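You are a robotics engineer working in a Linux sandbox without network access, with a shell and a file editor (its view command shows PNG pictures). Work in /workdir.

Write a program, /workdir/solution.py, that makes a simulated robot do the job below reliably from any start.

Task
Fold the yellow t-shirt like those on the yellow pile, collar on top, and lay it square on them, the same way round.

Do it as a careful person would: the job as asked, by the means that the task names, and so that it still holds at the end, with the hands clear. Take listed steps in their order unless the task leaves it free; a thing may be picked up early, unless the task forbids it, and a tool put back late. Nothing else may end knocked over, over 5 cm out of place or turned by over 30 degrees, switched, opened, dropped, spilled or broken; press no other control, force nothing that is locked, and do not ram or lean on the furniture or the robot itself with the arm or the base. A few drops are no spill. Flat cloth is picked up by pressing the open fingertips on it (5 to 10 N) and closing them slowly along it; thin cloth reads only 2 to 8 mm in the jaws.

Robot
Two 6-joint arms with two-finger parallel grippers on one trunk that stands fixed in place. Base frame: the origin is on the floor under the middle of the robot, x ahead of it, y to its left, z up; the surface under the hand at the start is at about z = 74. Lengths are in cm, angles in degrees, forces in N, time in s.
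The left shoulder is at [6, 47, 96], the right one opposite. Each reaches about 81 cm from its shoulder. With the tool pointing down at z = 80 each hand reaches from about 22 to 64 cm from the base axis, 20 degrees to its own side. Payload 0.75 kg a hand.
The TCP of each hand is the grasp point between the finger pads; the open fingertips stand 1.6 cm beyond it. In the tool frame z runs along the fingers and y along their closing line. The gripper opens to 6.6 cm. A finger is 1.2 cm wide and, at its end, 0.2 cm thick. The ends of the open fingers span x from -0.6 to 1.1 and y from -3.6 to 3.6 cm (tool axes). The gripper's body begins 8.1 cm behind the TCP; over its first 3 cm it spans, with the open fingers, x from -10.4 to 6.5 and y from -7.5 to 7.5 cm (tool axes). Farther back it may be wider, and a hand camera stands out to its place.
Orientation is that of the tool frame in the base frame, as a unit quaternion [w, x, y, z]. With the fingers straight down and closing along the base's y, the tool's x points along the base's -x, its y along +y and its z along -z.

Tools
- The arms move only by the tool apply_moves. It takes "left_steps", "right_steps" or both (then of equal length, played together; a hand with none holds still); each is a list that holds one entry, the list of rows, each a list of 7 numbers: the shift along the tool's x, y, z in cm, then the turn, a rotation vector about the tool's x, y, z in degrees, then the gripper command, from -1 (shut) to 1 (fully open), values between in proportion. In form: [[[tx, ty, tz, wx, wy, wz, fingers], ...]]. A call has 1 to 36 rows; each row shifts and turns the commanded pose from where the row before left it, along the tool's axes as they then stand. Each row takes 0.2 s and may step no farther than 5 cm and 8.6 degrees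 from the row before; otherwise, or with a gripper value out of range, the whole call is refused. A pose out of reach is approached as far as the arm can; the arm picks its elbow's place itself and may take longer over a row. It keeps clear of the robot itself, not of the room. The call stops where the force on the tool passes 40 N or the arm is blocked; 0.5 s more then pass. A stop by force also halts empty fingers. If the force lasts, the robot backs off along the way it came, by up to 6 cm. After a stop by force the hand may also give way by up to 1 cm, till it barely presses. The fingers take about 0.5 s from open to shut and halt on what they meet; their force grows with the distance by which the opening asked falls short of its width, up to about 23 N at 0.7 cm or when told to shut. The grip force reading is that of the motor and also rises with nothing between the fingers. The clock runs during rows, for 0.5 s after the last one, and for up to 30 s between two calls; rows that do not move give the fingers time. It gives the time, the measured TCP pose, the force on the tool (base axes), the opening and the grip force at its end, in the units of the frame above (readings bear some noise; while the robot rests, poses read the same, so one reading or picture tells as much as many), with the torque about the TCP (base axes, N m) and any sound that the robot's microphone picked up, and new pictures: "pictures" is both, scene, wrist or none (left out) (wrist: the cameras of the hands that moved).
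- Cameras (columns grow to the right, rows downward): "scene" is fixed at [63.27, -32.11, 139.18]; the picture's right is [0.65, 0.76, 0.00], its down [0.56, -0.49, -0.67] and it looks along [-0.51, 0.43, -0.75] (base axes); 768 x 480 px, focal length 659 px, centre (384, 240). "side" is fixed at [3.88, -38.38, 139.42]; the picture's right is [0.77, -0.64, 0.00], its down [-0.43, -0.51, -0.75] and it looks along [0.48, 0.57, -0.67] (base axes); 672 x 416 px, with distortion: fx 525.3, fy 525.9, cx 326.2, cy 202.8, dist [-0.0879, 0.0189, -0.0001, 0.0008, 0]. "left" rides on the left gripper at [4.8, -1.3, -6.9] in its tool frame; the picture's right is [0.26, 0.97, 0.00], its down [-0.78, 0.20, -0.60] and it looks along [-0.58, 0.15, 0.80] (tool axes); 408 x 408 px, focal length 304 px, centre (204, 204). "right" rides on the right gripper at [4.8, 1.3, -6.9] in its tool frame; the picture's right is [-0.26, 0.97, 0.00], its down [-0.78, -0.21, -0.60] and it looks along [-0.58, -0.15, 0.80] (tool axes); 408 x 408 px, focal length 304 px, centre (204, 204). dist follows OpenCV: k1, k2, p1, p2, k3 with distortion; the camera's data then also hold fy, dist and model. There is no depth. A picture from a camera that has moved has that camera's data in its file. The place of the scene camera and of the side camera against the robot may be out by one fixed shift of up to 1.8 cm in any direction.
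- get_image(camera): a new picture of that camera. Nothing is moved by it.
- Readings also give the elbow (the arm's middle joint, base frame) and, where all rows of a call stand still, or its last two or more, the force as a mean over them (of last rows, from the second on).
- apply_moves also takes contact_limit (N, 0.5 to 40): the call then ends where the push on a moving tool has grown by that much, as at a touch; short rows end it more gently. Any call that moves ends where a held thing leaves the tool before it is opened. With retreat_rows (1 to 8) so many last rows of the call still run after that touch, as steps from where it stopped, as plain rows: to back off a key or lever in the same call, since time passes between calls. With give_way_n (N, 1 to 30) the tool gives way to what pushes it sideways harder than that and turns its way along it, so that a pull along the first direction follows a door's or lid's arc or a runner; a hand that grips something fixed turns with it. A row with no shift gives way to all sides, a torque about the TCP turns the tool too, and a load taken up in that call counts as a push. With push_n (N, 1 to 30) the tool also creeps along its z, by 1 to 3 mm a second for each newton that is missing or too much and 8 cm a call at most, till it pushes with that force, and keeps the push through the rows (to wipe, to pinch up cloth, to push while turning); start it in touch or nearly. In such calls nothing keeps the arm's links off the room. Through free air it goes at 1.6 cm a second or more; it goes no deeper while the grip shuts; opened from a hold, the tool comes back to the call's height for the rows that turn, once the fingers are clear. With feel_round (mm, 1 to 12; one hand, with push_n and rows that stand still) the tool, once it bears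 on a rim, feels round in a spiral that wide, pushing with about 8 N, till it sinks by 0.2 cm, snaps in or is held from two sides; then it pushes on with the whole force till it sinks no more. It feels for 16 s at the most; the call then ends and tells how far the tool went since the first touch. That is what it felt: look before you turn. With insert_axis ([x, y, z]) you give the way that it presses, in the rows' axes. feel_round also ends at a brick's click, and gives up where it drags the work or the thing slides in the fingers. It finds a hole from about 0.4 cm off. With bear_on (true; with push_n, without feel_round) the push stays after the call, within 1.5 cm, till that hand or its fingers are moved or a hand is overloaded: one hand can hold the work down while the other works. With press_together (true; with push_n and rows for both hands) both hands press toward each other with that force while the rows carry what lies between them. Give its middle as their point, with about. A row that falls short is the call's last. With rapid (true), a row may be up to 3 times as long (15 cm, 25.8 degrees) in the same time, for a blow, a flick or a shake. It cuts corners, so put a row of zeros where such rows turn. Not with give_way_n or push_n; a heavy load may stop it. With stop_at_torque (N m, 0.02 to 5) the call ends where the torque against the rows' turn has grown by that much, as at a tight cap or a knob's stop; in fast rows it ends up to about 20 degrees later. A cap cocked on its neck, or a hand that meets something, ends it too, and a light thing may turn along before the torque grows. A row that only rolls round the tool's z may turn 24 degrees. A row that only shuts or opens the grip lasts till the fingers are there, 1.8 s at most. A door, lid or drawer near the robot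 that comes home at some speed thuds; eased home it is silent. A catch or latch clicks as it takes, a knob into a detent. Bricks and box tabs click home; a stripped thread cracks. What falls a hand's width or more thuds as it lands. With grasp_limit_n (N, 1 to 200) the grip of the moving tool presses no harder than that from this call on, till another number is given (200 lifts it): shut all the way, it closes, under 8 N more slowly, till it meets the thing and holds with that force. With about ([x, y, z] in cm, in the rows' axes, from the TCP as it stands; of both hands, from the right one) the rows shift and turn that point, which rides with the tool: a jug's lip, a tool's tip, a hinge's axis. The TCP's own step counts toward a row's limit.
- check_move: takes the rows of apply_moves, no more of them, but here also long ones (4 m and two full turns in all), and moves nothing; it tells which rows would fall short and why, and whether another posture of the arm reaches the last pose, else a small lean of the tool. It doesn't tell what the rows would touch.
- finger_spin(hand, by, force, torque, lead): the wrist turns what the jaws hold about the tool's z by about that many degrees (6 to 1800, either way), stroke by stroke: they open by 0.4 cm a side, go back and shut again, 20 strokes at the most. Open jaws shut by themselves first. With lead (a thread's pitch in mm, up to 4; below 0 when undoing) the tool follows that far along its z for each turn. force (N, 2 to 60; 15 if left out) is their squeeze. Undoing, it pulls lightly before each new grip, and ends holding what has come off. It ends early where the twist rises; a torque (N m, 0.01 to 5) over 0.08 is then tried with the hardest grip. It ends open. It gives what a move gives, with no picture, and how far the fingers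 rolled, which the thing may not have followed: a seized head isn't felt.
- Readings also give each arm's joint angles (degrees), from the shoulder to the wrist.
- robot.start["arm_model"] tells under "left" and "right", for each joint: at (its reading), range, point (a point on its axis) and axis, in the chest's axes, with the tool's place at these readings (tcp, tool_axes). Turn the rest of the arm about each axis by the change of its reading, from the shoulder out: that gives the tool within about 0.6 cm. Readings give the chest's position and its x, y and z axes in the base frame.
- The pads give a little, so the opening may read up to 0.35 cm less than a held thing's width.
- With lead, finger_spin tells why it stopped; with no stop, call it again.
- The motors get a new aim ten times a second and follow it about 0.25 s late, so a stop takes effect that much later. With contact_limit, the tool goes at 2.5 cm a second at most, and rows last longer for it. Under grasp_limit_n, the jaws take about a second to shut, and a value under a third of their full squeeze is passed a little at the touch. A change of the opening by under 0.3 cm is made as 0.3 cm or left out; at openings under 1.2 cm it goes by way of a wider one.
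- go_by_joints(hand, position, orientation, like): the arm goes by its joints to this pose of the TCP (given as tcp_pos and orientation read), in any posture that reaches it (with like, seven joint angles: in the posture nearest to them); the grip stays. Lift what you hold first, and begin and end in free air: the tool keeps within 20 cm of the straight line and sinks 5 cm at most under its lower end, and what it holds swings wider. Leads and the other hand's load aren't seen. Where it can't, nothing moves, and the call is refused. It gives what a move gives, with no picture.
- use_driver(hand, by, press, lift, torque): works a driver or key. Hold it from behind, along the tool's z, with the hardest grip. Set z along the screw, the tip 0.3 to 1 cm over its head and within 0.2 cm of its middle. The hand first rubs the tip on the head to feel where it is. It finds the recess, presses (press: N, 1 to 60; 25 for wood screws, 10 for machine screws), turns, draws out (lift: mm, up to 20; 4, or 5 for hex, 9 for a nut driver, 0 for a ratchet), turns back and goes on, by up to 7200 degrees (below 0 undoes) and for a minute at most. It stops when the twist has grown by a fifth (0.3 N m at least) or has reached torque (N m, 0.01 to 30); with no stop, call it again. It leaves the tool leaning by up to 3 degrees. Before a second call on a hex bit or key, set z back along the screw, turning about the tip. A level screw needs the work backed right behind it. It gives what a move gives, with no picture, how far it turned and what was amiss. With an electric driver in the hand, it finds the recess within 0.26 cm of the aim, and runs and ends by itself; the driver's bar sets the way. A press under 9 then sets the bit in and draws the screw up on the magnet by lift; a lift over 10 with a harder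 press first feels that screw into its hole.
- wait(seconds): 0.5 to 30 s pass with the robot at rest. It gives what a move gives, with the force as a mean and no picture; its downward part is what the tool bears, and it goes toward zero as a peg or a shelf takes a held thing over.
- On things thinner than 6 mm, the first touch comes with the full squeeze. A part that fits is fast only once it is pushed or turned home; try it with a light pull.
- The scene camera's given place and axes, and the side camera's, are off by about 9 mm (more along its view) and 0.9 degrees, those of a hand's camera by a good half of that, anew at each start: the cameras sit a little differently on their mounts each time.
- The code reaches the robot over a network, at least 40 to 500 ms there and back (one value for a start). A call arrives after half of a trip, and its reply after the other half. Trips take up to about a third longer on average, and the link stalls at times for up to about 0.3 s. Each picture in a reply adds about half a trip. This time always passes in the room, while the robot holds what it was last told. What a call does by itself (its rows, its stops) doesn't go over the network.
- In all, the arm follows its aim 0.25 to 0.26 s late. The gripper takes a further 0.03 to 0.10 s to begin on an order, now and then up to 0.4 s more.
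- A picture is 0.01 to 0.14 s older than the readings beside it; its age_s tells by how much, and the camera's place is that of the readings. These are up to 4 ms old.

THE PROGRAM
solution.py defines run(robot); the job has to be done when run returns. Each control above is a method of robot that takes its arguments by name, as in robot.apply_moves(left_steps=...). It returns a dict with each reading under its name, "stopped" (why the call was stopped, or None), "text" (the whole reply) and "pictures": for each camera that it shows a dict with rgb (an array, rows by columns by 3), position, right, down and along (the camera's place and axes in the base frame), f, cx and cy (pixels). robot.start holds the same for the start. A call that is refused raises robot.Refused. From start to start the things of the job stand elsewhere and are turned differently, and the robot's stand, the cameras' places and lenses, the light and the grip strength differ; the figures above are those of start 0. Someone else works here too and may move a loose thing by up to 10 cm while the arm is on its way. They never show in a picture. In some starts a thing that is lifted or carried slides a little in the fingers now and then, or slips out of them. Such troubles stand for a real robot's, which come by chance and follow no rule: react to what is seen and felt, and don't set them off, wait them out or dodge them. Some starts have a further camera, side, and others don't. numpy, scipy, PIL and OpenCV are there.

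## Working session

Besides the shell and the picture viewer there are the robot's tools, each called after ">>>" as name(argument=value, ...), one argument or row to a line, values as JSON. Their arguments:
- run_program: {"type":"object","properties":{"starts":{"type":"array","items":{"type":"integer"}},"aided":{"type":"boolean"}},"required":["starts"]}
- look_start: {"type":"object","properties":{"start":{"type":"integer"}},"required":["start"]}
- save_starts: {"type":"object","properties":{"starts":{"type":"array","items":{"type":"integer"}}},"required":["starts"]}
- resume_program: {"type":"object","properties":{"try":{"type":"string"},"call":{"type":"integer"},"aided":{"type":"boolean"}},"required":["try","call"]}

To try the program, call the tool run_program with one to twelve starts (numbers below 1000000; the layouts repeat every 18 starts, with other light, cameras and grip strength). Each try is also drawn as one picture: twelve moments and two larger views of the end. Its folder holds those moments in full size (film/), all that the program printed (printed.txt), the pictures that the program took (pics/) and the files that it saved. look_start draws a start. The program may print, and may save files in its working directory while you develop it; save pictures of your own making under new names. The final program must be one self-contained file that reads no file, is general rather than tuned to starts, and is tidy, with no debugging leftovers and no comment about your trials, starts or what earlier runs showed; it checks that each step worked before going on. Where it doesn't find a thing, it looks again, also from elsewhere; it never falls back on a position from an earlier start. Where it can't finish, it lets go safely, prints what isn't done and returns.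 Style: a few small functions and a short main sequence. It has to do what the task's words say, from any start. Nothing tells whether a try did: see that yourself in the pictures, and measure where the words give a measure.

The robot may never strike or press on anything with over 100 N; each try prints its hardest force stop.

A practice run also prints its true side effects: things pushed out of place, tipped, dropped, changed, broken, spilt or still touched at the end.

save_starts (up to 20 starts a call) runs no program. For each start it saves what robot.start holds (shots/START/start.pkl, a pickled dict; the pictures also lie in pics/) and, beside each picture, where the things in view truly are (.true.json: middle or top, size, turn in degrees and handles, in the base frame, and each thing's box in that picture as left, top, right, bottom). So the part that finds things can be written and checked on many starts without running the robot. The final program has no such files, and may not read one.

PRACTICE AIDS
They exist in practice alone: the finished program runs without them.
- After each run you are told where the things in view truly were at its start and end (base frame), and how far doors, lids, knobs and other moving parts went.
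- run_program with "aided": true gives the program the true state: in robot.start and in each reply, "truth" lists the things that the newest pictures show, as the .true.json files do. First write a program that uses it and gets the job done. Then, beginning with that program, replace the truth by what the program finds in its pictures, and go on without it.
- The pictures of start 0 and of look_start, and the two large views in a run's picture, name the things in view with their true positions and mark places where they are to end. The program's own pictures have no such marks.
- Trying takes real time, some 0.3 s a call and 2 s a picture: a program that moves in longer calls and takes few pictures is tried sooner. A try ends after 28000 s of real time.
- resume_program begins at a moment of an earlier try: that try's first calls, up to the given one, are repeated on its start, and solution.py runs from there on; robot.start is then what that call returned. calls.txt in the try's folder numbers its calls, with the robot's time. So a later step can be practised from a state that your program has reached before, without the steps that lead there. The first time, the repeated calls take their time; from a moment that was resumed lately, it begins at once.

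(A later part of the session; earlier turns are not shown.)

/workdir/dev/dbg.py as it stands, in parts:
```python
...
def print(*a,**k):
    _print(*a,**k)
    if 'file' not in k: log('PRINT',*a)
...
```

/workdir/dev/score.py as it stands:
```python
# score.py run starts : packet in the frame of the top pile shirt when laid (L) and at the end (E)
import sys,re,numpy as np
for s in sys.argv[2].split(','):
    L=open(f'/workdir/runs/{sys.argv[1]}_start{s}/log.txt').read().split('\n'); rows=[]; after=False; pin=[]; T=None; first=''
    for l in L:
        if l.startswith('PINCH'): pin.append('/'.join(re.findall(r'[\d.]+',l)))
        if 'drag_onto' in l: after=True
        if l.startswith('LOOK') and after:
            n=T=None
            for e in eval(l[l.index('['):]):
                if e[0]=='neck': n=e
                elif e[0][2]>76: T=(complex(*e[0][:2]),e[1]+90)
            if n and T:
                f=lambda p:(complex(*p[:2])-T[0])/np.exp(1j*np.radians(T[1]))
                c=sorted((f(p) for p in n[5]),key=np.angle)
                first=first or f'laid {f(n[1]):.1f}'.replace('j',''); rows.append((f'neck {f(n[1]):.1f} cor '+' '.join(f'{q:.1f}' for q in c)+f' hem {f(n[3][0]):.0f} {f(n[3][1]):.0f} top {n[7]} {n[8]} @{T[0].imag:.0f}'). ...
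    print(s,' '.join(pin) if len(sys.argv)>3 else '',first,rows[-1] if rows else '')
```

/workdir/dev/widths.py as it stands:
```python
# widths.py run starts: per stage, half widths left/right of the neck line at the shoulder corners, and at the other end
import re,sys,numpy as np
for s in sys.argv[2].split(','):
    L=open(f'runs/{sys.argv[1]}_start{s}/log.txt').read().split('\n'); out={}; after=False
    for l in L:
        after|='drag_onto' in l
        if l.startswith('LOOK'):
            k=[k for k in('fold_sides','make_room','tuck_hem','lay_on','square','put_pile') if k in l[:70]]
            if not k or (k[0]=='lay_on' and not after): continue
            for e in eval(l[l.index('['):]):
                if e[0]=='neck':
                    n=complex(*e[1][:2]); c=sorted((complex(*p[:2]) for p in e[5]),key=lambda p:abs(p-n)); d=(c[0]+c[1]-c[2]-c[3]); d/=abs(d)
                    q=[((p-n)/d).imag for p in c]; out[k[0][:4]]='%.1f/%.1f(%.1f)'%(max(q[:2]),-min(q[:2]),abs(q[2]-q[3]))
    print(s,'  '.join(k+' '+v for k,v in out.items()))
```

>>> run_program(
  starts=[36,37,40,41,42,43,45,46,47,49,51,53],
  aided=true,
)

```text
start 36: the program ran to its end; ended at 412 s after 147 calls; force stops 3, the hardest at 40 N; side effects: none; picture: runs/026_start36/film.png
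truly, at the start (base frame, cm): yellow t-shirt middle [42.2, -7.2, 74.2], its own corners (two of the hem, then the upper outer ends) [[66.1, -22.8, 74.2], [64.6, 10.4, 74.2], [29.6, 17.4, 74.3], [31.9, -33.0, 74.3]], the middle of its top edge [21.9, -8.2, 74.2], 100% lying open; letter cube middle [26.1, 32.8, 75.6], turned -86.0 degrees; round bead middle [30.5, 35.2, 75.7], turned -74.0 degrees; folded yellow t-shirt middle [37.2, -45.5, 77.1], turned -57.0 degrees; beadable pen middle [40.8, 40.0, 83.0], turned -90.0 degrees; folded yellow t-shirt middle [37.5, -46.6, 75.0], turned -59.0 degrees; letter cube middle [26.1, 37.6, 75.6], turned -90.0 degrees; end ball middle [30.5, 40.0, 75.7], turned -90.0 degrees; pin board middle [28.3, 40.0, 74.7], turned -90.0 degrees; letter cube middle [26.1, 42.4, 75.6], turned -94.0 degrees; round bead middle [30.5, 44.8, 75.7], turned -82.0 degrees; letter cube middle [26.1, 47.2, 75.6], turned -98.0 degrees
truly, at the end (base frame, cm): yellow t-shirt middle [36.9, -47.5, 79.4], its own corners (two of the hem, then the upper outer ends) [[43.3, -38.1, 79.1], [47.8, -47.8, 79.2], [39.4, -42.1, 79.7], [38.1, -47.2, 80.4]], the middle of its top edge [46.6, -42.9, 78.7], 28% lying open; letter cube middle [26.1, 32.8, 75.6], turned -86.0 degrees; folded yellow t-shirt middle [38.6, -46.1, 77.1], turned -67.0 degrees; round bead middle [30.5, 35.2, 75.7], turned -74.0 degrees; beadable pen middle [40.8, 40.0, 83.0], turned -90.0 degrees; letter cube middle [26.1, 37.6, 75.6], turned -90.0 degrees; folded yellow t-shirt middle [38.1, -46.0, 75.0], turned -66.0 degrees; end ball middle [30.5, 40.0, 75.7], turned -90.0 degrees; letter cube middle [26.1, 42.4, 75.6], turned -94.0 degrees; pin board middle [28.3, 40.0, 74.7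], turned -90.0 degrees
A move was cut short: stopped in row 5 (right hand): the force on the tool passed its limit at 40 N (the readings are from after the stop); the commanded pose is now the measured one
A move was cut short: stopped in row 6 (right hand): the force on the tool passed its limit at 40 N (the readings are from after the stop); the commanded pose is now the measured one
A move was cut short: stopped in row 8 (left hand): the force on the tool passed its limit at 40 N (the readings are from after the stop); the commanded pose is now the measured one

start 37: the program ran to its end; ended at 324 s after 124 calls; force stops 0; side effects: none; picture: runs/026_start37/film.png
truly, at the start (base frame, cm): yellow t-shirt middle [41.7, 2.0, 74.2], its own corners (two of the hem, then the upper outer ends) [[65.7, -13.5, 74.2], [63.9, 19.8, 74.2], [28.9, 26.6, 74.3], [31.5, -23.8, 74.3]], the middle of its top edge [21.4, 0.9, 74.2], 100% lying open; folded yellow t-shirt middle [42.4, -41.2, 77.1], turned -121.0 degrees; folded yellow t-shirt middle [41.7, -41.4, 75.0], turned -124.0 degrees; letter cube middle [26.1, 37.8, 75.6], turned -86.0 degrees; round bead middle [30.5, 40.2, 75.7], turned -74.0 degrees; beadable pen middle [40.8, 45.0, 83.0], turned -90.0 degrees; letter cube middle [26.1, 42.6, 75.6], turned -90.0 degrees; end ball middle [30.5, 45.0, 75.7], turned -90.0 degrees; pin board middle [28.3, 45.0, 74.7], turned -90.0 degrees; letter cube middle [26.1, 47.4, 75.6], turned -94.0 degrees; round bead middle [30.5, 49.8, 75.7], turned -82.0 degrees
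truly, at the end (base frame, cm): yellow t-shirt middle [42.3, -40.6, 79.5], its own corners (two of the hem, then the upper outer ends) [[46.2, -39.6, 79.2], [44.7, -48.4, 79.0], [50.0, -37.4, 80.1], [46.3, -47.6, 78.9]], the middle of its top edge [52.5, -45.5, 77.2], 28% lying open; folded yellow t-shirt middle [40.9, -41.3, 77.1], turned -122.0 degrees; letter cube middle [26.1, 37.8, 75.6], turned -86.0 degrees; round bead middle [30.5, 40.2, 75.7], turned -74.0 degrees; beadable pen middle [40.8, 45.0, 83.0], turned -90.0 degrees; letter cube middle [26.1, 42.6, 75.6], turned -90.0 degrees

start 40: the program ran to its end; ended at 393 s after 141 calls; force stops 0; side effects: none; picture: runs/026_start40/film.png
truly, at the start (base frame, cm): yellow t-shirt middle [46.7, -8.0, 74.2], its own corners (two of the hem, then the upper outer ends) [[70.7, -23.5, 74.2], [68.9, 9.8, 74.2], [33.9, 16.6, 74.3], [36.5, -33.8, 74.3]], the middle of its top edge [26.4, -9.1, 74.2], 100% lying open; letter cube middle [31.1, 27.8, 75.6], turned -86.0 degrees; round bead middle [35.5, 30.2, 75.7], turned -74.0 degrees; letter cube middle [31.1, 32.6, 75.6], turned -90.0 degrees; beadable pen middle [45.8, 35.0, 83.0], turned -90.0 degrees; end ball middle [35.5, 35.0, 75.7], turned -90.0 degrees; pin board middle [33.3, 35.0, 74.7], turned -90.0 degrees; letter cube middle [31.1, 37.4, 75.6], turned -94.0 degrees; folded yellow t-shirt middle [57.5, -51.8, 77.1], turned -117.0 degrees; round bead middle [35.5, 39.8, 75.7], turned -82.0 degrees; folded yellow t-shirt middle [56.9, -52.0, 75.0], turned -119.0 degrees; letter cube middle [31.1, 42.2, 75.6], turned -98.0 degrees
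truly, at the end (base frame, cm): yellow t-shirt middle [55.2, -50.9, 79.4], its own corners (two of the hem, then the upper outer ends) [[64.9, -47.8, 79.8], [60.0, -60.6, 79.0], [61.5, -50.0, 80.2], [58.6, -50.7, 80.6]], the middle of its top edge [65.7, -55.6, 78.3], 30% lying open; letter cube middle [31.1, 27.8, 75.6], turned -86.0 degrees; letter cube middle [31.1, 32.6, 75.6], turned -90.0 degrees; round bead middle [35.5, 30.2, 75.7], turned -74.0 degrees; beadable pen middle [45.8, 35.0, 83.0], turned -90.0 degrees; end ball middle [35.5, 35.0, 75.7], turned -90.0 degrees; letter cube middle [31.1, 37.4, 75.6], turned -94.0 degrees; pin board middle [33.3, 35.0, 74.7], turned -90.0 degrees; round bead middle [35.5, 39.8, 75.7], turned -82.0 degrees

start 41: the program ran to its end; ended at 366 s after 138 calls; force stops 0; side effects: none; picture: runs/026_start41/film.png
truly, at the start (base frame, cm): yellow t-shirt middle [41.7, 2.0, 74.2], its own corners (two of the hem, then the upper outer ends) [[65.7, -13.4, 74.2], [63.9, 19.8, 74.2], [28.9, 26.6, 74.3], [31.5, -23.8, 74.3]], the middle of its top edge [21.4, 0.9, 74.2], 100% lying open; letter cube middle [26.1, 37.8, 75.6], turned -86.0 degrees; round bead middle [30.5, 40.2, 75.7], turned -74.0 degrees; letter cube middle [26.1, 42.6, 75.6], turned -90.0 degrees; end ball middle [30.5, 45.0, 75.7], turned -90.0 degrees; pin board middle [28.3, 45.0, 74.7], turned -90.0 degrees; letter cube middle [26.1, 47.4, 75.6], turned -94.0 degrees; round bead middle [30.5, 49.8, 75.7], turned -82.0 degrees
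truly, at the end (base frame, cm): yellow t-shirt middle [36.7, -42.6, 79.2], its own corners (two of the hem, then the upper outer ends) [[44.3, -48.1, 79.1], [40.6, -52.6, 78.8], [43.6, -39.3, 79.5], [37.6, -48.6, 79.0]], the middle of its top edge [47.2, -47.7, 78.5], 29% lying open; folded yellow t-shirt middle [39.0, -42.5, 77.1], turned -127.0 degrees; letter cube middle [26.1, 37.8, 75.6], turned -86.0 degrees; round bead middle [30.5, 40.2, 75.7], turned -74.0 degrees; folded yellow t-shirt middle [38.4, -41.8, 75.0], turned -127.0 degrees; letter cube middle [26.1, 42.6, 75.6], turned -90.0 degrees

start 42: the program ran to its end; ended at 314 s after 120 calls; force stops 0; side effects: none; picture: runs/026_start42/film.png
truly, at the start (base frame, cm): yellow t-shirt middle [41.7, 2.0, 74.2], its own corners (two of the hem, then the upper outer ends) [[65.7, -13.5, 74.2], [63.9, 19.8, 74.2], [28.9, 26.6, 74.3], [31.5, -23.8, 74.3]], the middle of its top edge [21.4, 0.9, 74.2], 100% lying open; letter cube middle [26.1, 37.8, 75.6], turned -86.0 degrees; round bead middle [30.5, 40.2, 75.7], turned -74.0 degrees; beadable pen middle [40.8, 45.0, 83.0], turned -90.0 degrees; letter cube middle [26.1, 42.6, 75.6], turned -90.0 degrees; end ball middle [30.5, 45.0, 75.7], turned -90.0 degrees; pin board middle [28.3, 45.0, 74.7], turned -90.0 degrees; letter cube middle [26.1, 47.4, 75.6], turned -94.0 degrees; round bead middle [30.5, 49.8, 75.7], turned -82.0 degrees; letter cube middle [26.1, 52.2, 75.6], turned -98.0 degrees
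truly, at the end (base frame, cm): yellow t-shirt middle [49.2, -38.4, 79.6], its own corners (two of the hem, then the upper outer ends) [[55.1, -33.1, 80.2], [58.3, -42.2, 80.1], [52.2, -34.9, 80.3], [53.8, -38.2, 79.1]], the middle of its top edge [58.9, -36.3, 78.9], 27% lying open; letter cube middle [26.1, 37.8, 75.6], turned -86.0 degrees; round bead middle [30.5, 40.2, 75.7], turned -74.0 degrees; beadable pen middle [40.8, 45.0, 83.0], turned -90.0 degrees; letter cube middle [26.1, 42.6, 75.6], turned -90.0 degrees

start 43: the program ran to its end; ended at 347 s after 128 calls; force stops 0; side effects: none; picture: runs/026_start43/film.png
truly, at the start (base frame, cm): yellow t-shirt middle [41.7, 2.0, 74.2], its own corners (two of the hem, then the upper outer ends) [[65.7, -13.5, 74.2], [63.9, 19.8, 74.2], [28.9, 26.6, 74.3], [31.5, -23.8, 74.3]], the middle of its top edge [21.4, 0.9, 74.2], 100% lying open; letter cube middle [26.1, 37.8, 75.6], turned -86.0 degrees; round bead middle [30.5, 40.2, 75.7], turned -74.0 degrees; beadable pen middle [40.8, 45.0, 83.0], turned -90.0 degrees; letter cube middle [26.1, 42.6, 75.6], turned -90.0 degrees; end ball middle [30.5, 45.0, 75.7], turned -90.0 degrees; pin board middle [28.3, 45.0, 74.7], turned -90.0 degrees; letter cube middle [26.1, 47.4, 75.6], turned -94.0 degrees; round bead middle [30.5, 49.8, 75.7], turned -82.0 degrees; folded yellow t-shirt middle [46.0, -45.0, 77.1], turned -71.0 degrees
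truly, at the end (base frame, cm): yellow t-shirt middle [45.3, -47.3, 79.4], its own corners (two of the hem, then the upper outer ends) [[55.2, -40.5, 79.0], [51.0, -52.6, 79.0], [49.7, -44.5, 80.1], [47.7, -46.5, 79.4]], the middle of its top edge [55.9, -45.6, 78.9], 28% lying open; letter cube middle [26.1, 37.8, 75.6], turned -86.0 degrees; folded yellow t-shirt middle [44.0, -44.9, 77.1], turned -75.0 degrees; round bead middle [30.5, 40.2, 75.7], turned -74.0 degrees; beadable pen middle [40.8, 45.0, 83.0], turned -90.0 degrees; folded yellow t-shirt middle [44.0, -44.4, 75.0], turned -75.0 degrees; letter cube middle [26.1, 42.6, 75.6], turned -90.0 degrees

start 45: the program ran to its end; ended at 367 s after 139 calls; force stops 0; side effects: none; picture: runs/026_start45/film.png
truly, at the start (base frame, cm): yellow t-shirt middle [41.7, 2.0, 74.2], its own corners (two of the hem, then the upper outer ends) [[65.7, -13.5, 74.2], [63.9, 19.8, 74.2], [28.9, 26.6, 74.3], [31.5, -23.8, 74.3]], the middle of its top edge [21.4, 0.9, 74.2], 100% lying open; letter cube middle [26.1, 37.8, 75.6], turned -86.0 degrees; round bead middle [30.5, 40.2, 75.7], turned -74.0 degrees; beadable pen middle [40.8, 45.0, 83.0], turned -90.0 degrees; letter cube middle [26.1, 42.6, 75.6], turned -90.0 degrees; end ball middle [30.5, 45.0, 75.7], turned -90.0 degrees; pin board middle [28.3, 45.0, 74.7], turned -90.0 degrees; letter cube middle [26.1, 47.4, 75.6], turned -94.0 degrees; round bead middle [30.5, 49.8, 75.7], turned -82.0 degrees; folded yellow t-shirt middle [44.9, -42.2, 77.1], turned -114.0 degrees; letter cube middle [26.1, 52.2, 75.6], turned -98.0 degrees; folded yellow t-shirt middle [44.3, -42.4, 75.0], turned -117.0 degrees
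truly, at the end (base frame, cm): yellow t-shirt middle [43.2, -41.7, 79.2], its own corners (two of the hem, then the upper outer ends) [[55.5, -46.1, 79.0], [47.9, -53.5, 78.3], [47.6, -39.1, 79.8], [45.2, -39.9, 80.1]], the middle of its top edge [53.2, -43.5, 79.2], 29% lying open; letter cube middle [26.1, 37.8, 75.6], turned -86.0 degrees; folded yellow t-shirt middle [44.9, -40.8, 77.1], turned -115.0 degrees; round bead middle [30.5, 40.2, 75.7], turned -74.0 degrees; beadable pen middle [40.8, 45.0, 83.0], turned -90.0 degrees; folded yellow t-shirt middle [44.5, -41.4, 75.0], turned -112.0 degrees; letter cube middle [26.1, 42.6, 75.6], turned -90.0 degrees

start 46: the program ran to its end; ended at 312 s after 120 calls; force stops 0; side effects: none; picture: runs/026_start46/film.png
truly, at the start (base frame, cm): yellow t-shirt middle [41.7, 2.0, 74.2], its own corners (two of the hem, then the upper outer ends) [[65.7, -13.5, 74.2], [63.9, 19.8, 74.2], [28.9, 26.6, 74.3], [31.5, -23.8, 74.3]], the middle of its top edge [21.4, 0.9, 74.2], 100% lying open; letter cube middle [26.1, 37.8, 75.6], turned -86.0 degrees; round bead middle [30.5, 40.2, 75.7], turned -74.0 degrees; beadable pen middle [40.8, 45.0, 83.0], turned -90.0 degrees; letter cube middle [26.1, 42.6, 75.6], turned -90.0 degrees; end ball middle [30.5, 45.0, 75.7], turned -90.0 degrees; pin board middle [28.3, 45.0, 74.7], turned -90.0 degrees; letter cube middle [26.1, 47.4, 75.6], turned -94.0 degrees; round bead middle [30.5, 49.8, 75.7], turned -82.0 degrees
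truly, at the end (base frame, cm): yellow t-shirt middle [36.2, -44.8, 79.5], its own corners (two of the hem, then the upper outer ends) [[46.3, -42.2, 79.8], [41.2, -50.0, 79.6], [40.9, -43.1, 79.1], [37.0, -47.1, 80.4]], the middle of its top edge [46.8, -48.9, 78.3], 29% lying open; folded yellow t-shirt middle [37.8, -45.0, 77.1], turned -114.0 degrees; letter cube middle [26.1, 37.8, 75.6], turned -86.0 degrees; folded yellow t-shirt middle [37.6, -44.4, 75.0], turned -114.0 degrees; round bead middle [30.5, 40.2, 75.7], turned -74.0 degrees; beadable pen middle [40.8, 45.0, 83.0], turned -90.0 degrees; letter cube middle [26.1, 42.6, 75.6], turned -90.0 degrees

start 47: the program ran to its end; ended at 337 s after 134 calls; force stops 0; side effects: none; picture: runs/026_start47/film.png
truly, at the start (base frame, cm): yellow t-shirt middle [46.7, -8.0, 74.2], its own corners (two of the hem, then the upper outer ends) [[70.7, -23.5, 74.2], [68.9, 9.8, 74.2], [33.9, 16.6, 74.3], [36.5, -33.8, 74.3]], the middle of its top edge [26.4, -9.1, 74.2], 100% lying open; letter cube middle [31.1, 27.8, 75.6], turned -86.0 degrees; round bead middle [35.5, 30.2, 75.7], turned -74.0 degrees; letter cube middle [31.1, 32.6, 75.6], turned -90.0 degrees; beadable pen middle [45.8, 35.0, 83.0], turned -90.0 degrees; end ball middle [35.5, 35.0, 75.7], turned -90.0 degrees; pin board middle [33.3, 35.0, 74.7], turned -90.0 degrees; letter cube middle [31.1, 37.4, 75.6], turned -94.0 degrees; round bead middle [35.5, 39.8, 75.7], turned -82.0 degrees; letter cube middle [31.1, 42.2, 75.6], turned -98.0 degrees; folded yellow t-shirt middle [58.3, -47.7, 77.1], turned -89.0 degrees
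truly, at the end (base frame, cm): yellow t-shirt middle [58.2, -48.2, 79.6], its own corners (two of the hem, then the upper outer ends) [[66.5, -42.3, 79.0], [65.9, -51.9, 79.1], [60.7, -43.7, 79.8], [61.8, -46.1, 80.3]], the middle of its top edge [68.6, -46.1, 78.3], 26% lying open; letter cube middle [31.1, 27.8, 75.6], turned -86.0 degrees; letter cube middle [31.1, 32.6, 75.6], turned -90.0 degrees; round bead middle [35.5, 30.2, 75.7], turned -74.0 degrees; beadable pen middle [45.8, 35.0, 83.0], turned -90.0 degrees; end ball middle [35.5, 35.0, 75.7], turned -90.0 degrees; letter cube middle [31.1, 37.4, 75.6], turned -94.0 degrees; pin board middle [33.3, 35.0, 74.7], turned -90.0 degrees; round bead middle [35.5, 39.8, 75.7], turned -82.0 degrees; letter cube middle [31.1, 42.2, 75.6], turned -98.0 degrees

start 49: the program ran to its end; ended at 301 s after 114 calls; force stops 0; side effects: none; picture: runs/026_start49/film.png
truly, at the start (base frame, cm): yellow t-shirt middle [41.7, 2.0, 74.2], its own corners (two of the hem, then the upper outer ends) [[65.7, -13.5, 74.2], [63.9, 19.8, 74.2], [28.9, 26.6, 74.3], [31.5, -23.8, 74.3]], the middle of its top edge [21.4, 0.9, 74.2], 100% lying open; folded yellow t-shirt middle [35.8, -37.7, 77.1], turned -58.0 degrees; folded yellow t-shirt middle [36.1, -38.9, 75.0], turned -61.0 degrees; letter cube middle [26.1, 37.8, 75.6], turned -86.0 degrees; round bead middle [30.5, 40.2, 75.7], turned -74.0 degrees; beadable pen middle [40.8, 45.0, 83.0], turned -90.0 degrees; letter cube middle [26.1, 42.6, 75.6], turned -90.0 degrees; end ball middle [30.5, 45.0, 75.7], turned -90.0 degrees; pin board middle [28.3, 45.0, 74.7], turned -90.0 degrees; letter cube middle [26.1, 47.4, 75.6],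 turned -94.0 degrees; round bead middle [30.5, 49.8, 75.7], turned -82.0 degrees
truly, at the end (base frame, cm): yellow t-shirt middle [35.2, -38.4, 79.6], its own corners (two of the hem, then the upper outer ends) [[36.2, -33.3, 80.3], [44.3, -38.5, 78.8], [37.1, -32.9, 80.9], [38.4, -37.3, 79.9]], the middle of its top edge [45.5, -34.2, 78.3], 28% lying open; folded yellow t-shirt middle [36.3, -37.4, 77.1], turned -67.0 degrees; letter cube middle [26.1, 37.8, 75.6], turned -86.0 degrees; folded yellow t-shirt middle [36.3, -37.5, 75.0], turned -67.0 degrees; round bead middle [30.5, 40.2, 75.7], turned -74.0 degrees; beadable pen middle [40.8, 45.0, 83.0], turned -90.0 degrees; letter cube middle [26.1, 42.6, 75.6], turned -90.0 degrees

start 51: the program ran to its end; ended at 435 s after 159 calls; force stops 0; side effects: none; picture: runs/026_start51/film.png
truly, at the start (base frame, cm): yellow t-shirt middle [41.7, 2.0, 74.2], its own corners (two of the hem, then the upper outer ends) [[65.7, -13.5, 74.2], [63.9, 19.8, 74.2], [28.9, 26.6, 74.3], [31.5, -23.8, 74.3]], the middle of its top edge [21.4, 0.9, 74.2], 100% lying open; letter cube middle [26.1, 37.8, 75.6], turned -86.0 degrees; pin board middle [28.3, 45.0, 74.7], turned -90.0 degrees; folded yellow t-shirt middle [51.7, -41.7, 77.1], turned -113.0 degrees; folded yellow t-shirt middle [51.1, -41.9, 75.0], turned -115.0 degrees
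truly, at the end (base frame, cm): yellow t-shirt middle [49.5, -41.3, 79.5], its own corners (two of the hem, then the upper outer ends) [[58.0, -41.6, 79.9], [53.2, -48.6, 79.2], [56.3, -40.2, 80.3], [49.5, -43.2, 79.4]], the middle of its top edge [59.4, -47.1, 78.3], 27% lying open; letter cube middle [26.1, 37.8, 75.6], turned -86.0 degrees

start 53: the program ran to its end; ended at 353 s after 133 calls; force stops 0; side effects: none; picture: runs/026_start53/film.png
truly, at the start (base frame, cm): yellow t-shirt middle [41.7, -3.0, 74.2], its own corners (two of the hem, then the upper outer ends) [[65.7, -18.5, 74.2], [63.9, 14.8, 74.2], [28.9, 21.6, 74.3], [31.5, -28.8, 74.3]], the middle of its top edge [21.4, -4.1, 74.2], 100% lying open; letter cube middle [26.1, 32.8, 75.6], turned -86.0 degrees; round bead middle [30.5, 35.2, 75.7], turned -74.0 degrees; folded yellow t-shirt middle [36.3, -45.0, 77.1], turned -118.0 degrees; beadable pen middle [40.8, 40.0, 83.0], turned -90.0 degrees; letter cube middle [26.1, 37.6, 75.6], turned -90.0 degrees; folded yellow t-shirt middle [35.6, -45.2, 75.0], turned -120.0 degrees; end ball middle [30.5, 40.0, 75.7], turned -90.0 degrees; pin board middle [28.3, 40.0, 74.7], turned -90.0 degrees; letter cube middle [26.1, 42.4, 75.6], turned -94.0 degrees; round bead middle [30.5, 44.8, 75.7], turned -82.0 degrees
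truly, at the end (base frame, cm): yellow t-shirt middle [34.9, -45.6, 79.6], its own corners (two of the hem, then the upper outer ends) [[42.0, -48.4, 79.6], [41.1, -50.2, 79.2], [41.2, -43.2, 79.9], [38.6, -45.6, 80.4]], the middle of its top edge [44.9, -49.5, 78.3], 27% lying open; folded yellow t-shirt middle [36.0, -46.4, 77.1], turned -112.0 degrees; letter cube middle [26.1, 32.8, 75.6], turned -86.0 degrees; beadable pen middle [40.8, 40.0, 83.0], turned -90.0 degrees; round bead middle [30.5, 35.2, 75.7], turned -74.0 degrees; letter cube middle [26.1, 37.6, 75.6], turned -90.0 degrees; folded yellow t-shirt middle [36.1, -45.6, 75.0], turned -115.0 degrees; end ball middle [30.5, 40.0, 75.7], turned -90.0 degrees; letter cube middle [26.1, 42.4, 75.6], turned -94.0 degrees; pin board middle [28.3, 40.0, 74.7], turned -90.0 degrees
```

```bash
cd /workdir; cp dev/main.py dev/main_026.py; S=36,37,40,41,42,43,45,46,47,49,51,53; python3 dev/score.py 026 $S; python3 dev/widths.py 026 $S;  python3 dev/pick.py 026 $S tuck,laid,end 1900; grep -h -B3 ERR runs/026_start36/log.txt | grep -v LOOK | cut -c1-190 | sed 's/  */ /g'
```

```text
36  laid 8.7-0.1 neck 8.6-0.2 cor -11.1-10.2 8.1-9.6 6.4+10.8 -11.8+7.6 hem 7+6 8-5 top 81.9 0.28 @-46
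37  laid 12.0+2.8 neck 12.1+2.6 cor -9.2-7.3 13.0-6.0 10.5+11.1 -9.8+8.5 hem 4+4 7-4 top 82.3 0.28 @-41
40  laid 10.3+0.5 neck 10.5-0.6 cor -11.9-8.9 8.8-11.1 9.1+9.9 -10.9+8.5 hem 7+6 7-7 top 81.8 0.3 @-49
41  laid 9.6+1.6 neck 9.7+0.8 cor -11.4-10.5 6.9-11.5 7.5+9.2 -11.2+6.7 hem 8-1 7-7 top 81.3 0.29 @-42
42  laid 10.0+1.5 neck 10.0+1.2 cor -9.5-9.0 10.9-8.5 8.7+10.5 -10.0+8.2 hem 7+5 8-4 top 82.6 0.28 @-16
43  laid 11.3-3.1 neck 11.3-3.8 cor -9.7-11.5 10.1-11.0 11.1+6.7 -8.7+6.6 hem 12+1 5-9 top 82.2 0.28 @-45
45  laid 8.5+1.3 neck 8.7+1.1 cor -11.5-9.1 6.6-13.4 12.3+4.5 -10.1+6.9 hem 12-0 8-10 top 81.9 0.29 @-41
46  laid 9.6+0.5 neck 9.8+0.1 cor -11.0-9.7 9.7-9.7 9.1+7.7 -11.0+8.3 hem 7+6 5-3 top 82.2 0.29 @-45
47  laid 10.0+2.0 neck 10.0+1.7 cor -9.3-8.7 10.1-7.5 8.7+10.6 -11.2+7.5 hem 8+6 7-4 top 81.9 0.27 @-15
49  laid 9.7-0.3 neck 9.7-0.6 cor -11.9-9.6 9.6-9.2 7.3+10.1 -11.1+7.6 hem 2+4 7-4 top 82.4 0.28 @-37
51  laid 10.1-2.1 neck 9.9-3.0 cor -13.1-9.0 7.6-12.5 10.0+5.9 -11.1+5.8 hem 6+1 5-7 top 81.9 0.27 @-34
53  laid 9.1+0.7 neck 9.4+0.5 cor -11.9-7.5 8.5-9.0 8.5+9.3 -10.3+9.3 hem 6+0 6-2 top 82.0 0.27 @-46
36 fold 7.9/8.5(15.8)  make 7.9/8.7(17.6)  tuck 7.8/8.6(17.2)  lay_ 11.2/9.3(17.8)  put_ 11.2/9.3(17.8)
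37 fold 7.0/8.9(15.8)  make 5.6/8.9(16.6)  tuck 7.0/9.0(15.4)  lay_ 9.6/8.6(16.5)  put_ 8.6/8.7(15.8)
40 fold 7.3/9.4(16.2)  make 7.0/9.6(18.2)  tuck 6.9/9.5(17.5)  lay_ 10.5/10.5(17.5)  put_ 10.4/10.6(17.6)
41 fold 7.8/8.7(16.4)  make 7.8/8.8(17.1)  tuck 7.8/8.8(17.8)  lay_ 8.5/13.1(17.3)  put_ 8.4/12.2(17.2)
42 fold 5.4/9.4(17.9)  make 5.5/9.7(18.4)  tuck 5.4/9.6(18.0)  lay_ 9.4/9.8(18.3)  put_ 9.2/9.7(17.3)
43 fold 7.7/9.4(18.1)  make 7.9/8.7(18.1)  tuck 7.8/8.6(16.8)  lay_ 10.3/9.8(17.9)  put_ 10.4/7.2(18.0)
45 fold 7.8/9.3(17.2)  make 7.8/9.3(18.5)  tuck 7.8/9.2(18.6)  lay_ 4.0/14.1(16.5)  put_ 4.0/14.6(16.0)
46 fold 5.5/9.6(17.2)  make 5.5/9.8(18.1)  tuck 5.6/9.5(16.6)  lay_ 10.4/9.8(18.3)  put_ 7.5/9.8(18.0)
47 fold 7.6/9.0(15.3)  make 7.7/8.9(15.8)  tuck 7.8/8.8(16.2)  lay_ 8.9/9.3(16.4)  put_ 8.9/9.2(16.2)
49 fold 7.0/8.3(15.7)  make 7.1/8.4(16.2)  tuck 7.1/8.3(16.3)  lay_ 10.1/8.5(17.2)  put_ 10.9/8.5(17.2)
51 fold 5.3/9.3(15.7)  make 5.5/9.5(16.6)  tuck 5.3/9.3(15.0)  lay_ 8.9/9.6(14.9)  put_ 8.8/9.6(15.8)
53 fold 5.5/9.4(15.3)  make 5.5/9.6(15.8)  tuck 5.5/9.5(15.6)  lay_ 8.9/9.5(17.0)  put_ 8.8/9.5(16.8)
 25 fold_side/pinch/hover t=80 r [ 49.5 -20.9 78.3 91.9 -2. 16.1 0.3] off [-0.6 -0.3 -1.9 -0.1 1.6 -1. ] F [ 4.6 1.6 -2.7] w 4.28 
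 26 fold_side/pinch/hover t=82 r [ 49.5 -20.9 74.9 91.9 -2. 16.1 0.3] off [-0.1 -0.1 -0.3 -0.1 0.2 -0.3] F [0.4 0.7 2.1] w 4.28 
 27 fold_side/pinch/shut_on t=84 r [ 49.5 -20.9 74.9 91.9 -2. 16.1 0.3] off [-0. -0. -0.3 -0.2 0. -0.1] F [-3.7 -2.5 11.6] w 4.3 
 28 fold_side/pinch/shut_on t=88 r [ 49.5 -20.9 74.6 91.7 -2. 16. -1. ] off [ 0.2 0.2 0. 0.1 -0.1 0.4] F [0.7 0.2 3.6] w 0.48 ERR stopped in row 8 (right hand): the held thing le
--
 70 slide/push_pile/hover t=212 r [ 33.2 -46.4 78.6 96.4 -1.6 12.4 1. ] off [ 0.1 0.3 0.5 0.9 -0.4 0.2] F [0.6 0. 1. ] w 6.58 
 71 slide/push_pile/hover t=213 r [ 33.2 -46.4 75.2 96.4 -1.6 12.3 1. ] off [ 0.1 0.3 0.3 0.4 -0.5 0.1] F [ 1.5 -0.2 1.3] w 6.58 
 72 fetch_pile/slide/push_pile t=216 r [ 33.2 -46.4 75.2 96.4 -1.6 12.3 1. ] off [ 0.1 0.5 -0.9 0.4 -0.6 -0.2] F [0.2 0.2 1.6] w 6.58 
 73 fetch_pile/slide/push_pile t=218 r [ 32.3 -37.7 74.6 94.8 -1.8 12.7 1. ] off [ 0.8 -5.7 -0.3 -1.8 0.4 -0.3] F [ 0.2 -0.1 0.1] w 6.58 ERR stopped in row 5 (right hand): the force 
--
 79 slide/push_pile/hover t=231 r [ 33.5 -44.5 75.2 96.8 -1.7 1.3 1. ] off [ 0.1 0. 0.2 0. -0.2 -0.1] F [0.2 0.9 1.2] w 6.58 
 80 fetch_pile/slide/push_pile t=234 r [ 33.5 -44.5 75.2 96.8 -1.7 1.3 1. ] off [ 0.1 0. -0.8 0. -0.1 -0.1] F [0.3 0. 1.4] w 6.58 
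 81 fetch_pile/slide/push_pile t=236 r [ 32.6 -36. 74.6 95.7 -1.7 1.9 1. ] off [-0.3 -0.4 -0.4 -0. 0.3 -0.3] F [-2.3 -2.5 2. ] w 6.58 
 82 fetch_pile/slide/push_pile t=238 r [ 32.1 -28.8 74.6 94.2 -1.5 2.3 1. ] off [ 0.5 -2.7 -0. 0.2 -0.3 -0.2] F [ 2.2 1.2 -0.2] w 6.58 ERR stopped in row 6 (right hand): the force 
--
114 slide/push_pile/hover t=322 l [ 30.3 11. 78.6 -81.4 3.2 16.6 1. ] off [-0.1 0.6 -0.5 -0.5 -0.4 -1.3] F [ 0.1 -1.7 1.9] w 6.59 
115 slide/push_pile/hover t=324 l [ 30.3 11. 75.2 -81.6 3. 16.6 1. ] off [-0.2 0.7 -0.6 -0. -0.2 -1.3] F [ 0.7 -0.9 2.4] w 6.59 
116 put_pile_back/slide/push_pile t=326 l [ 30.3 11. 75.2 -81.6 3. 16.6 1. ] off [-0.2 0.8 -1. 0.3 -0.6 -1.6] F [ 2. -2.2 1.4] w 6.59 
117 put_pile_back/slide/push_pile t=328 l [ 32.9 2.4 74.5 -88.1 3.3 16.3 1. ] off [-1.6 5. -0.3 2.7 -0.9 -1.2] F [-0.1 -0.1 2.3] w 6.59 ERR stopped in row 8 (left hand): the forc
```

View /tmp/a.png

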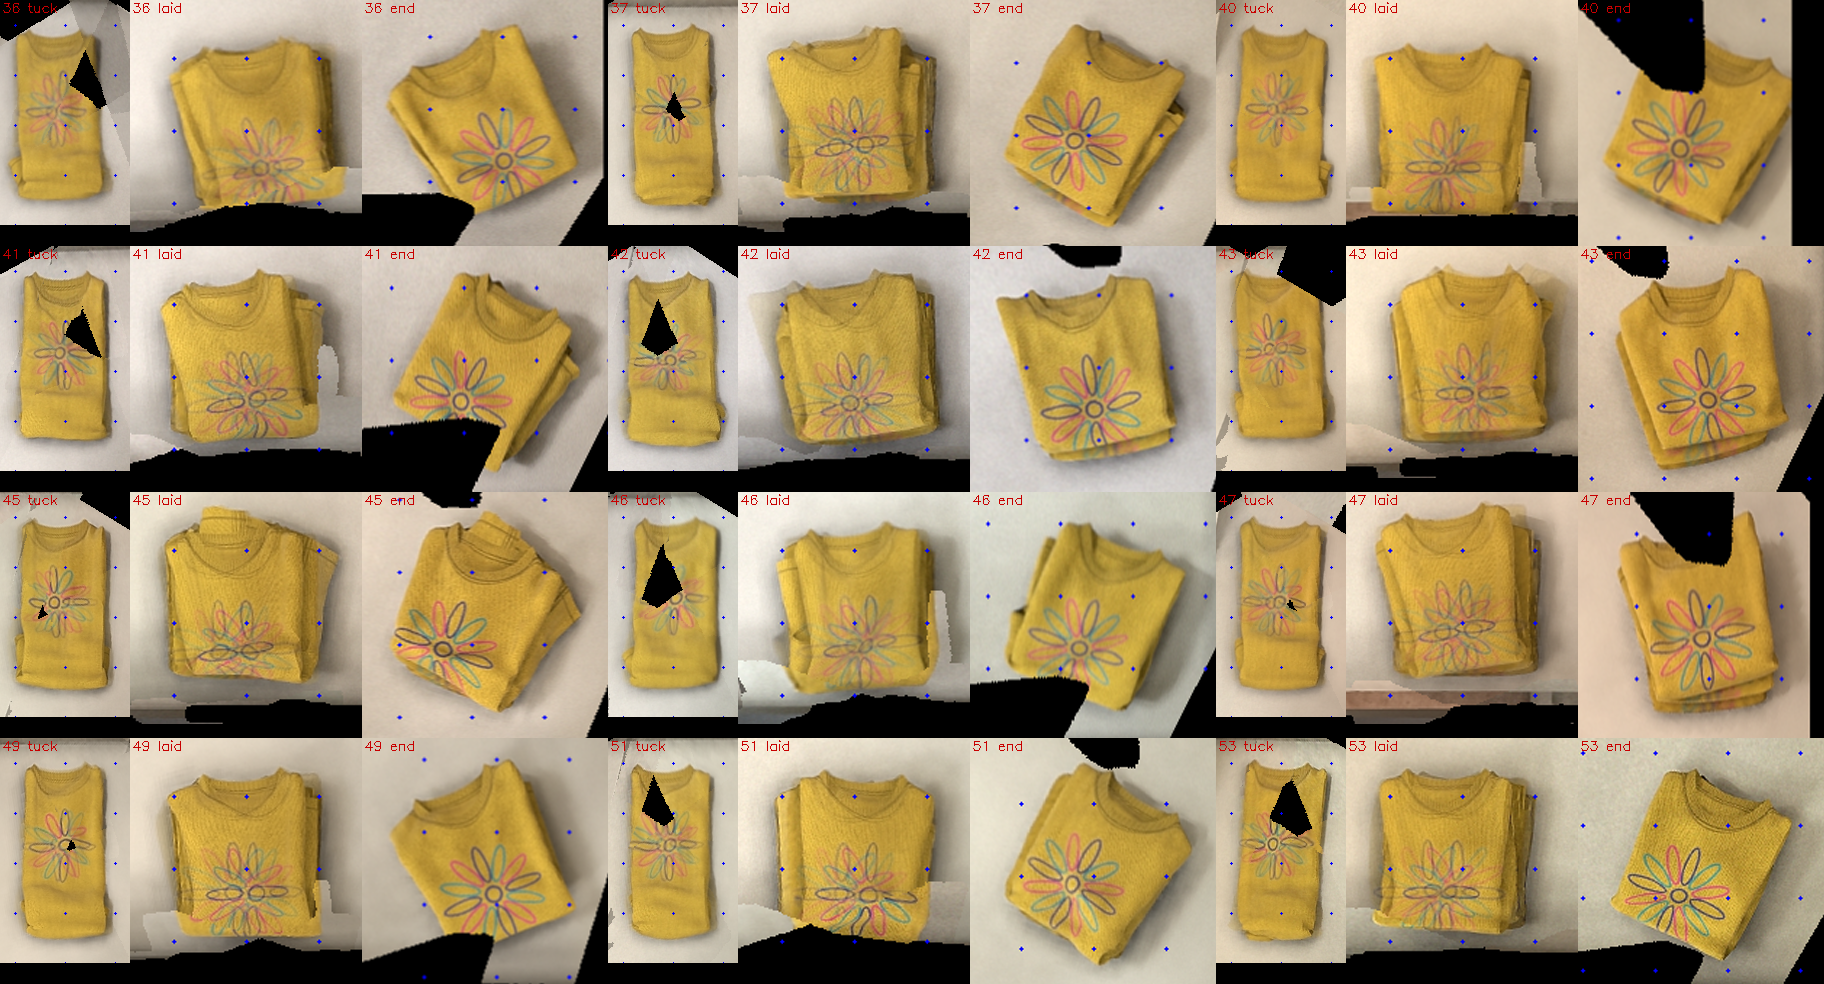

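```bash
cd /workdir; cat dev/lat.py; S=36,37,40,41,42,43,45,46,47,49,51,53; python3 dev/lat.py 026 $S; grep -E 'drag_onto|lay_on|^STRIP|^PILE|PINCH' runs/026_start43/log.txt | sed -n '/lay_on/,$p' | cut -c1-330 | sed 's/  */ /g' | head -24
```

```text
# lat.py run starts : pre-drag geometry (seen, and true) against where the packet came to lie
import sys,re,numpy as np
for run in sys.argv[1].split(','):
  for s in sys.argv[2].split(','):
    try: L=open(f'/workdir/runs/{run}_start{s}/log.txt').read().split('\n')
    except: continue
    idx=[i for i,l in enumerate(L) if 'drag_onto' in l and not l.startswith('LOOK')]
    if not idx: continue
    i=[k for k in idx if 'drag_onto/follow' in L[k] or 'drag_onto t' in L[k] or 'release' in L[k]]
    i=i[0] if i else idx[-1]
    P=[l for l in L[:i] if l.startswith('PILE')][-1].split(); po,pd=complex(P[2]),np.exp(1j*np.radians(float(P[3])))
    S=[l for l in L[:i] if l.startswith('STRIP')][-1].split(); so,sd=complex(S[1]),np.exp(1j*np.radians(float(S[2])))
    def truth(l):
        n=T=None
        for e in eval(l[l.index('['):]):
            if e[0]=='neck': n=e
            elif e[0][2]>76: T=(complex(*e[0][:2]),np.exp(1j*np.radians(e[1]+90)))
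        return n,T
    pre=[truth(l) for l in L[:i] if l.startswith('LOOK')]; post=[truth(l) for l in L[i:] if l.startswith('LOOK')]
    n0=[n for n,T in pre if n][-1]; T0=[T for n,T in pre if T][-1]
    R=[(n,T) for n,T in post if n and T and n[1][2]>76]
    if not R: continue
    n1,T1=R[0]
    f=lambda p:(complex(*p[:2])-T1[0])/T1[1]; g=lambda p:(complex(*p[:2])-po)/pd
    c=sorted((f(p) for p in n1[5]),key=np.angle)
    print(f'{run}.{s:>2} seen neck {(so-po)/pd:.1f} a {np.angle(sd/pd,deg=True):5.1f} true {g(n0[1]):.1f} | top in seen {(T1[0]-po)/pd:.1f} a {np.angle(T1[1]/pd,deg=True):5.1f} | neck in seen {g(n1[1]):.1f} | in top {f(n1[1]):.1f} crease {(c[0]+c[3])/2:.1f} sh {(c[1]+c[2])/2:.1f}'.replace('j',''))
026.36 seen neck 46.9-1.5 a  -2.3 true 46.7-2.9 | top in seen 1.1-0.2 a  -4.2 | neck in seen 9.8-0.9 | in top 8.7-0.1 crease -11.3-0.9 sh 7.5+0.8
026.37 seen neck 45.8+0.6 a   0.1 true 46.6+1.9 | top in seen -0.9+0.2 a   2.3 | neck in seen 10.9+3.5 | in top 12.0+2.8 crease -9.5+1.1 sh 11.4+3.2
026.40 seen neck 47.7-1.7 a  -2.1 true 48.1-0.7 | top in seen 0.6+0.0 a  -0.3 | neck in seen 10.9+0.4 | in top 10.3+0.5 crease -11.4+0.3 sh 8.9+0.5
026.41 seen neck 46.4-2.6 a  -4.2 true 46.9-2.1 | top in seen 1.2+0.6 a  -0.5 | neck in seen 10.9+2.1 | in top 9.6+1.6 crease -11.2-1.4 sh 6.8-0.8
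026.42 seen neck 44.8-2.7 a  -3.3 true 44.1-1.6 | top in seen -1.0+0.3 a  -0.1 | neck in seen 9.0+1.7 | in top 10.0+1.5 crease -9.4+0.3 sh 9.8+1.3
026.43 seen neck 46.6-2.8 a  -3.4 true 47.1-2.9 | top in seen 0.1-1.0 a  -0.1 | neck in seen 11.4-4.1 | in top 11.3-3.1 crease -9.2-1.6 sh 9.2-2.7
026.45 seen neck 45.3-1.1 a  -1.3 true 44.8-0.7 | top in seen 0.5-0.6 a  -0.3 | neck in seen 9.0+0.7 | in top 8.5+1.3 crease -10.8-1.3 sh 9.6-3.9
026.46 seen neck 46.6-3.9 a  -5.8 true 47.2-2.8 | top in seen 0.8+0.2 a  -1.9 | neck in seen 10.5+0.4 | in top 9.6+0.5 crease -11.1-0.1 sh 7.9+0.7
026.47 seen neck 43.7-1.7 a  -3.7 true 43.3-1.0 | top in seen 0.1+0.2 a  -0.4 | neck in seen 10.1+2.1 | in top 10.0+2.0 crease -10.2-0.4 sh 9.4+1.7
026.49 seen neck 46.2-1.6 a  -3.0 true 46.8-0.8 | top in seen 0.7+0.4 a   0.1 | neck in seen 10.4+0.1 | in top 9.7-0.3 crease -11.4-0.7 sh 9.0+0.4
026.51 seen neck 47.1+0.8 a   1.4 true 47.0+0.9 | top in seen 0.4-0.3 a   0.4 | neck in seen 10.6-2.3 | in top 10.1-2.1 crease -11.7-1.0 sh 9.2-2.4
026.53 seen neck 45.9-2.2 a  -3.7 true 45.9+0.0 | top in seen 0.4+0.4 a   1.4 | neck in seen 9.5+1.4 | in top 9.1+0.7 crease -11.1+1.3 sh 8.5+0.5
 76 lay_on_pile/pile/views t=201 l [ 28. 24. 115. -92. 11. -8. -1.] off [ 0. -0.3 -0.9 -0.5 -0.5 -1.4] F [ 0.5 -1.1 0. ] w 0.0 
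 76 lay_on_pile/pile/views t=201 r [ 28. -24. 115. 92. -11. -8. -1.] off [-0. -0. -0.2 -0.1 -0.3 -0.2] F [-0.8 -1.4 -1.6] w 0.0 
 77 lay_on_pile/pile/views t=204 l [ 28. 24. 115. -92. 11. -8. 1.] off [ 0. -0.3 -0.9 -0.5 -0.5 -1.4] F [ 0.3 -0.8 -0.7] w 6.6 
 77 lay_on_pile/pile/views t=204 r [ 28. -24. 115. 92. -11. -8. 1.] off [-0. 0. -0.2 -0.1 -0.1 -0. ] F [ 0.6 -0.3 -0.1] w 6.6 
LOOK 12 call 77 lay_on_pile/pile [('neck', [79.0, 0.7, 74.2], 'own', [[56.7, 4.4, 74.3], [55.9, -5.8, 74.4], [71.5, 1.9, 74.5], [68.0, -0.6, 75.4]], 'cor', [[78.2, -8.0, 75.1], [78.1, 8.5, 74.7], [46.4, 6.6, 75.7], [47.3, -10.2, 76.4]], 'top', 77.3, 0.4)]
PILE 0.57 31.8-0.6j 5.1
STRIP 78.5+0.8j 1.7 L 31.5 w 16.8
PINCH {'l': 0.15, 'r': 0.65}
 82 drag_onto/take/pinch t=225 l [ 58. 6.8 76.9 -67.8 -1.3 34.9 -0.2] off [-0.8 0.1 -2.6 -0.5 -0.7 -1.7] F [ 6.1 -3.3 -2.8] w 2.62 
PINCH {'l': 0.23}
 87 drag_onto/take/pinch t=235 l [ 58.9 4.6 77.1 -67.7 -1. 38.4 -0.2] off [-0.4 0.5 -2.6 0.4 -1. -1.5] F [ 5.4 -3.2 2.2] w 2.6 
PINCH {'l': 0.0}
 92 drag_onto/take/pinch t=245 l [ 58.1 5.1 77.1 -68.4 1.1 39.8 -0.2] off [-0.3 0.7 -2.6 -0. -1. -1.9] F [ 5.7 -2.8 1.1] w 2.62 
PINCH {'l': 0.45}
 97 lay_on_pile/drag_onto t=265 l [ 52.3 5.5 85.1 -67.3 14.4 27. -1. ] off [-0.7 0.4 -3.3 -1.2 -1.2 -2.7] F [ 4.6 -4.8 -1.6] w 0.1 
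 97 lay_on_pile/drag_onto t=265 r [ 52.7 -7.3 85.1 74.6 -20.5 26. -1. ] off [-0.9 -0.3 -3. 1.8 1.6 -3.2] F [ 4.6 4.4 -2. ] w 0.62 
 98 lay_on_pile/drag_onto t=270 l [ 28.3 4.6 85.2 -63.8 -0.2 26.9 -1. ] off [-0.4 0.6 -1.6 -0.4 0.1 -2.2] F [ 1.3 -2.7 0.5] w 0.1 
 98 lay_on_pile/drag_onto t=270 r [29.5 -8.2 85.2 78.6 -5.2 27.3 -1. ] off [-0.4 -0.3 -1.5 1.1 0.3 -2.1] F [ 2.7 3.2 -1. ] w 0.45 
 99 lay_on_pile/drag_onto t=272 l [ 22. 4. 80.6 -64.2 -14.9 26.8 -1. ] off [-0.1 0.8 -1. 0.1 0.2 -1.4] F [1.4 0.3 2.1] w 0.1 
 99 lay_on_pile/drag_onto t=272 r [23.2 -8.7 80.6 78.9 9.3 27. -1. ] off [-0.2 -0.4 -0.6 0.5 -0.2 -1. ] F [0.7 0.2 0.7] w 0.45 
100 drag_onto/release/release t=275 l [ 22. 4. 90.2 -63.8 -14.3 26.6 -0.2] off [-0.5 1.1 -2.3 0.5 0.1 -3. ] F [ 0.6 -0.7 -1.9] w 2.6 
100 drag_onto/release/release t=275 r [23.2 -8.7 90.2 77.5 8.3 27. -0.2] off [-0.6 -0.9 -1.8 0.3 0.9 -2.7] F [-1. 0.7 -3. ] w 2.6 
102 lay_on_pile/pile/views t=279 l [ 28. 24. 115. -92. 11. -8. 1.] off [ 0. -0.6 -1.5 -1. -1.6 -2.1] F [ 0.2 0.4 -1.6] w 6.55 
102 lay_on_pile/pile/views t=279 r [ 28. -24. 115. 92. -11. -8. 1.] off [ 0.1 0.2 -1.4 0.8 1.2 -1.6] F [-1.2 -1.8 -2.9] w 6.6 
```

```bash
cd /workdir; for s in 4 8 16; do grep -E '^SNAP' runs/022_start$s/log.txt | cut -c1-12 | tr '\n' ' '; ls runs/022_start$s/pics/*scene.png | sed 's/.*pics.//' | tr '\n' ' '; echo; done; cat dev/m.py
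```

```text
SNAP 93 [([6 SNAP 94 [([4 SNAP 95 [([4 SNAP 108 [([ 000_scene.png 120_scene.png 121_scene.png 122_scene.png 136_scene.png 
SNAP 92 [([6 SNAP 93 [([4 SNAP 94 [([4 SNAP 101 [([ 000_scene.png 120_scene.png 121_scene.png 122_scene.png 130_scene.png 
SNAP 85 [([6 SNAP 86 [([4 SNAP 87 [([4 SNAP 94 [([4 000_scene.png 114_scene.png 115_scene.png 116_scene.png 124_scene.png 
import sys,cv2,numpy as np,os
# usage: m.py out height ncols files...
out,H,nc=sys.argv[1],int(sys.argv[2]),int(sys.argv[3]); ims=[]
for f in sys.argv[4:]:
    im=cv2.imread(f)
    if im is None: continue
    im=cv2.resize(im,(int(im.shape[1]*H/im.shape[0]),H),interpolation=cv2.INTER_AREA if H<im.shape[0] else cv2.INTER_CUBIC)
    cv2.putText(im,os.path.basename(f)[:-4],(3,14),0,.5,(0,0,255),1); ims.append(im)
rows=[np.hstack(ims[i:i+nc]) for i in range(0,len(ims),nc)]; W=max(r.shape[1] for r in rows)
cv2.imwrite(out,np.vstack([np.pad(r,((0,0),(0,W-r.shape[1]),(0,0))) for r in rows]))
```

```bash
cd /workdir; python3 dev/m.py /tmp/a.png 250 9 runs/022_start4/pics/12[012]_{left,right,scene}.png runs/022_start16/pics/11[456]_{left,right,scene}.png; python3 -c "
import cv2;i=cv2.imread('/tmp/a.png');print(i.shape);cv2.imwrite('/tmp/a.png',cv2.resize(i,(1950,int(i.shape[0]*1950/i.shape[1])),interpolation=cv2.INTER_AREA))"
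```

```text
(500, 2700, 3)
```

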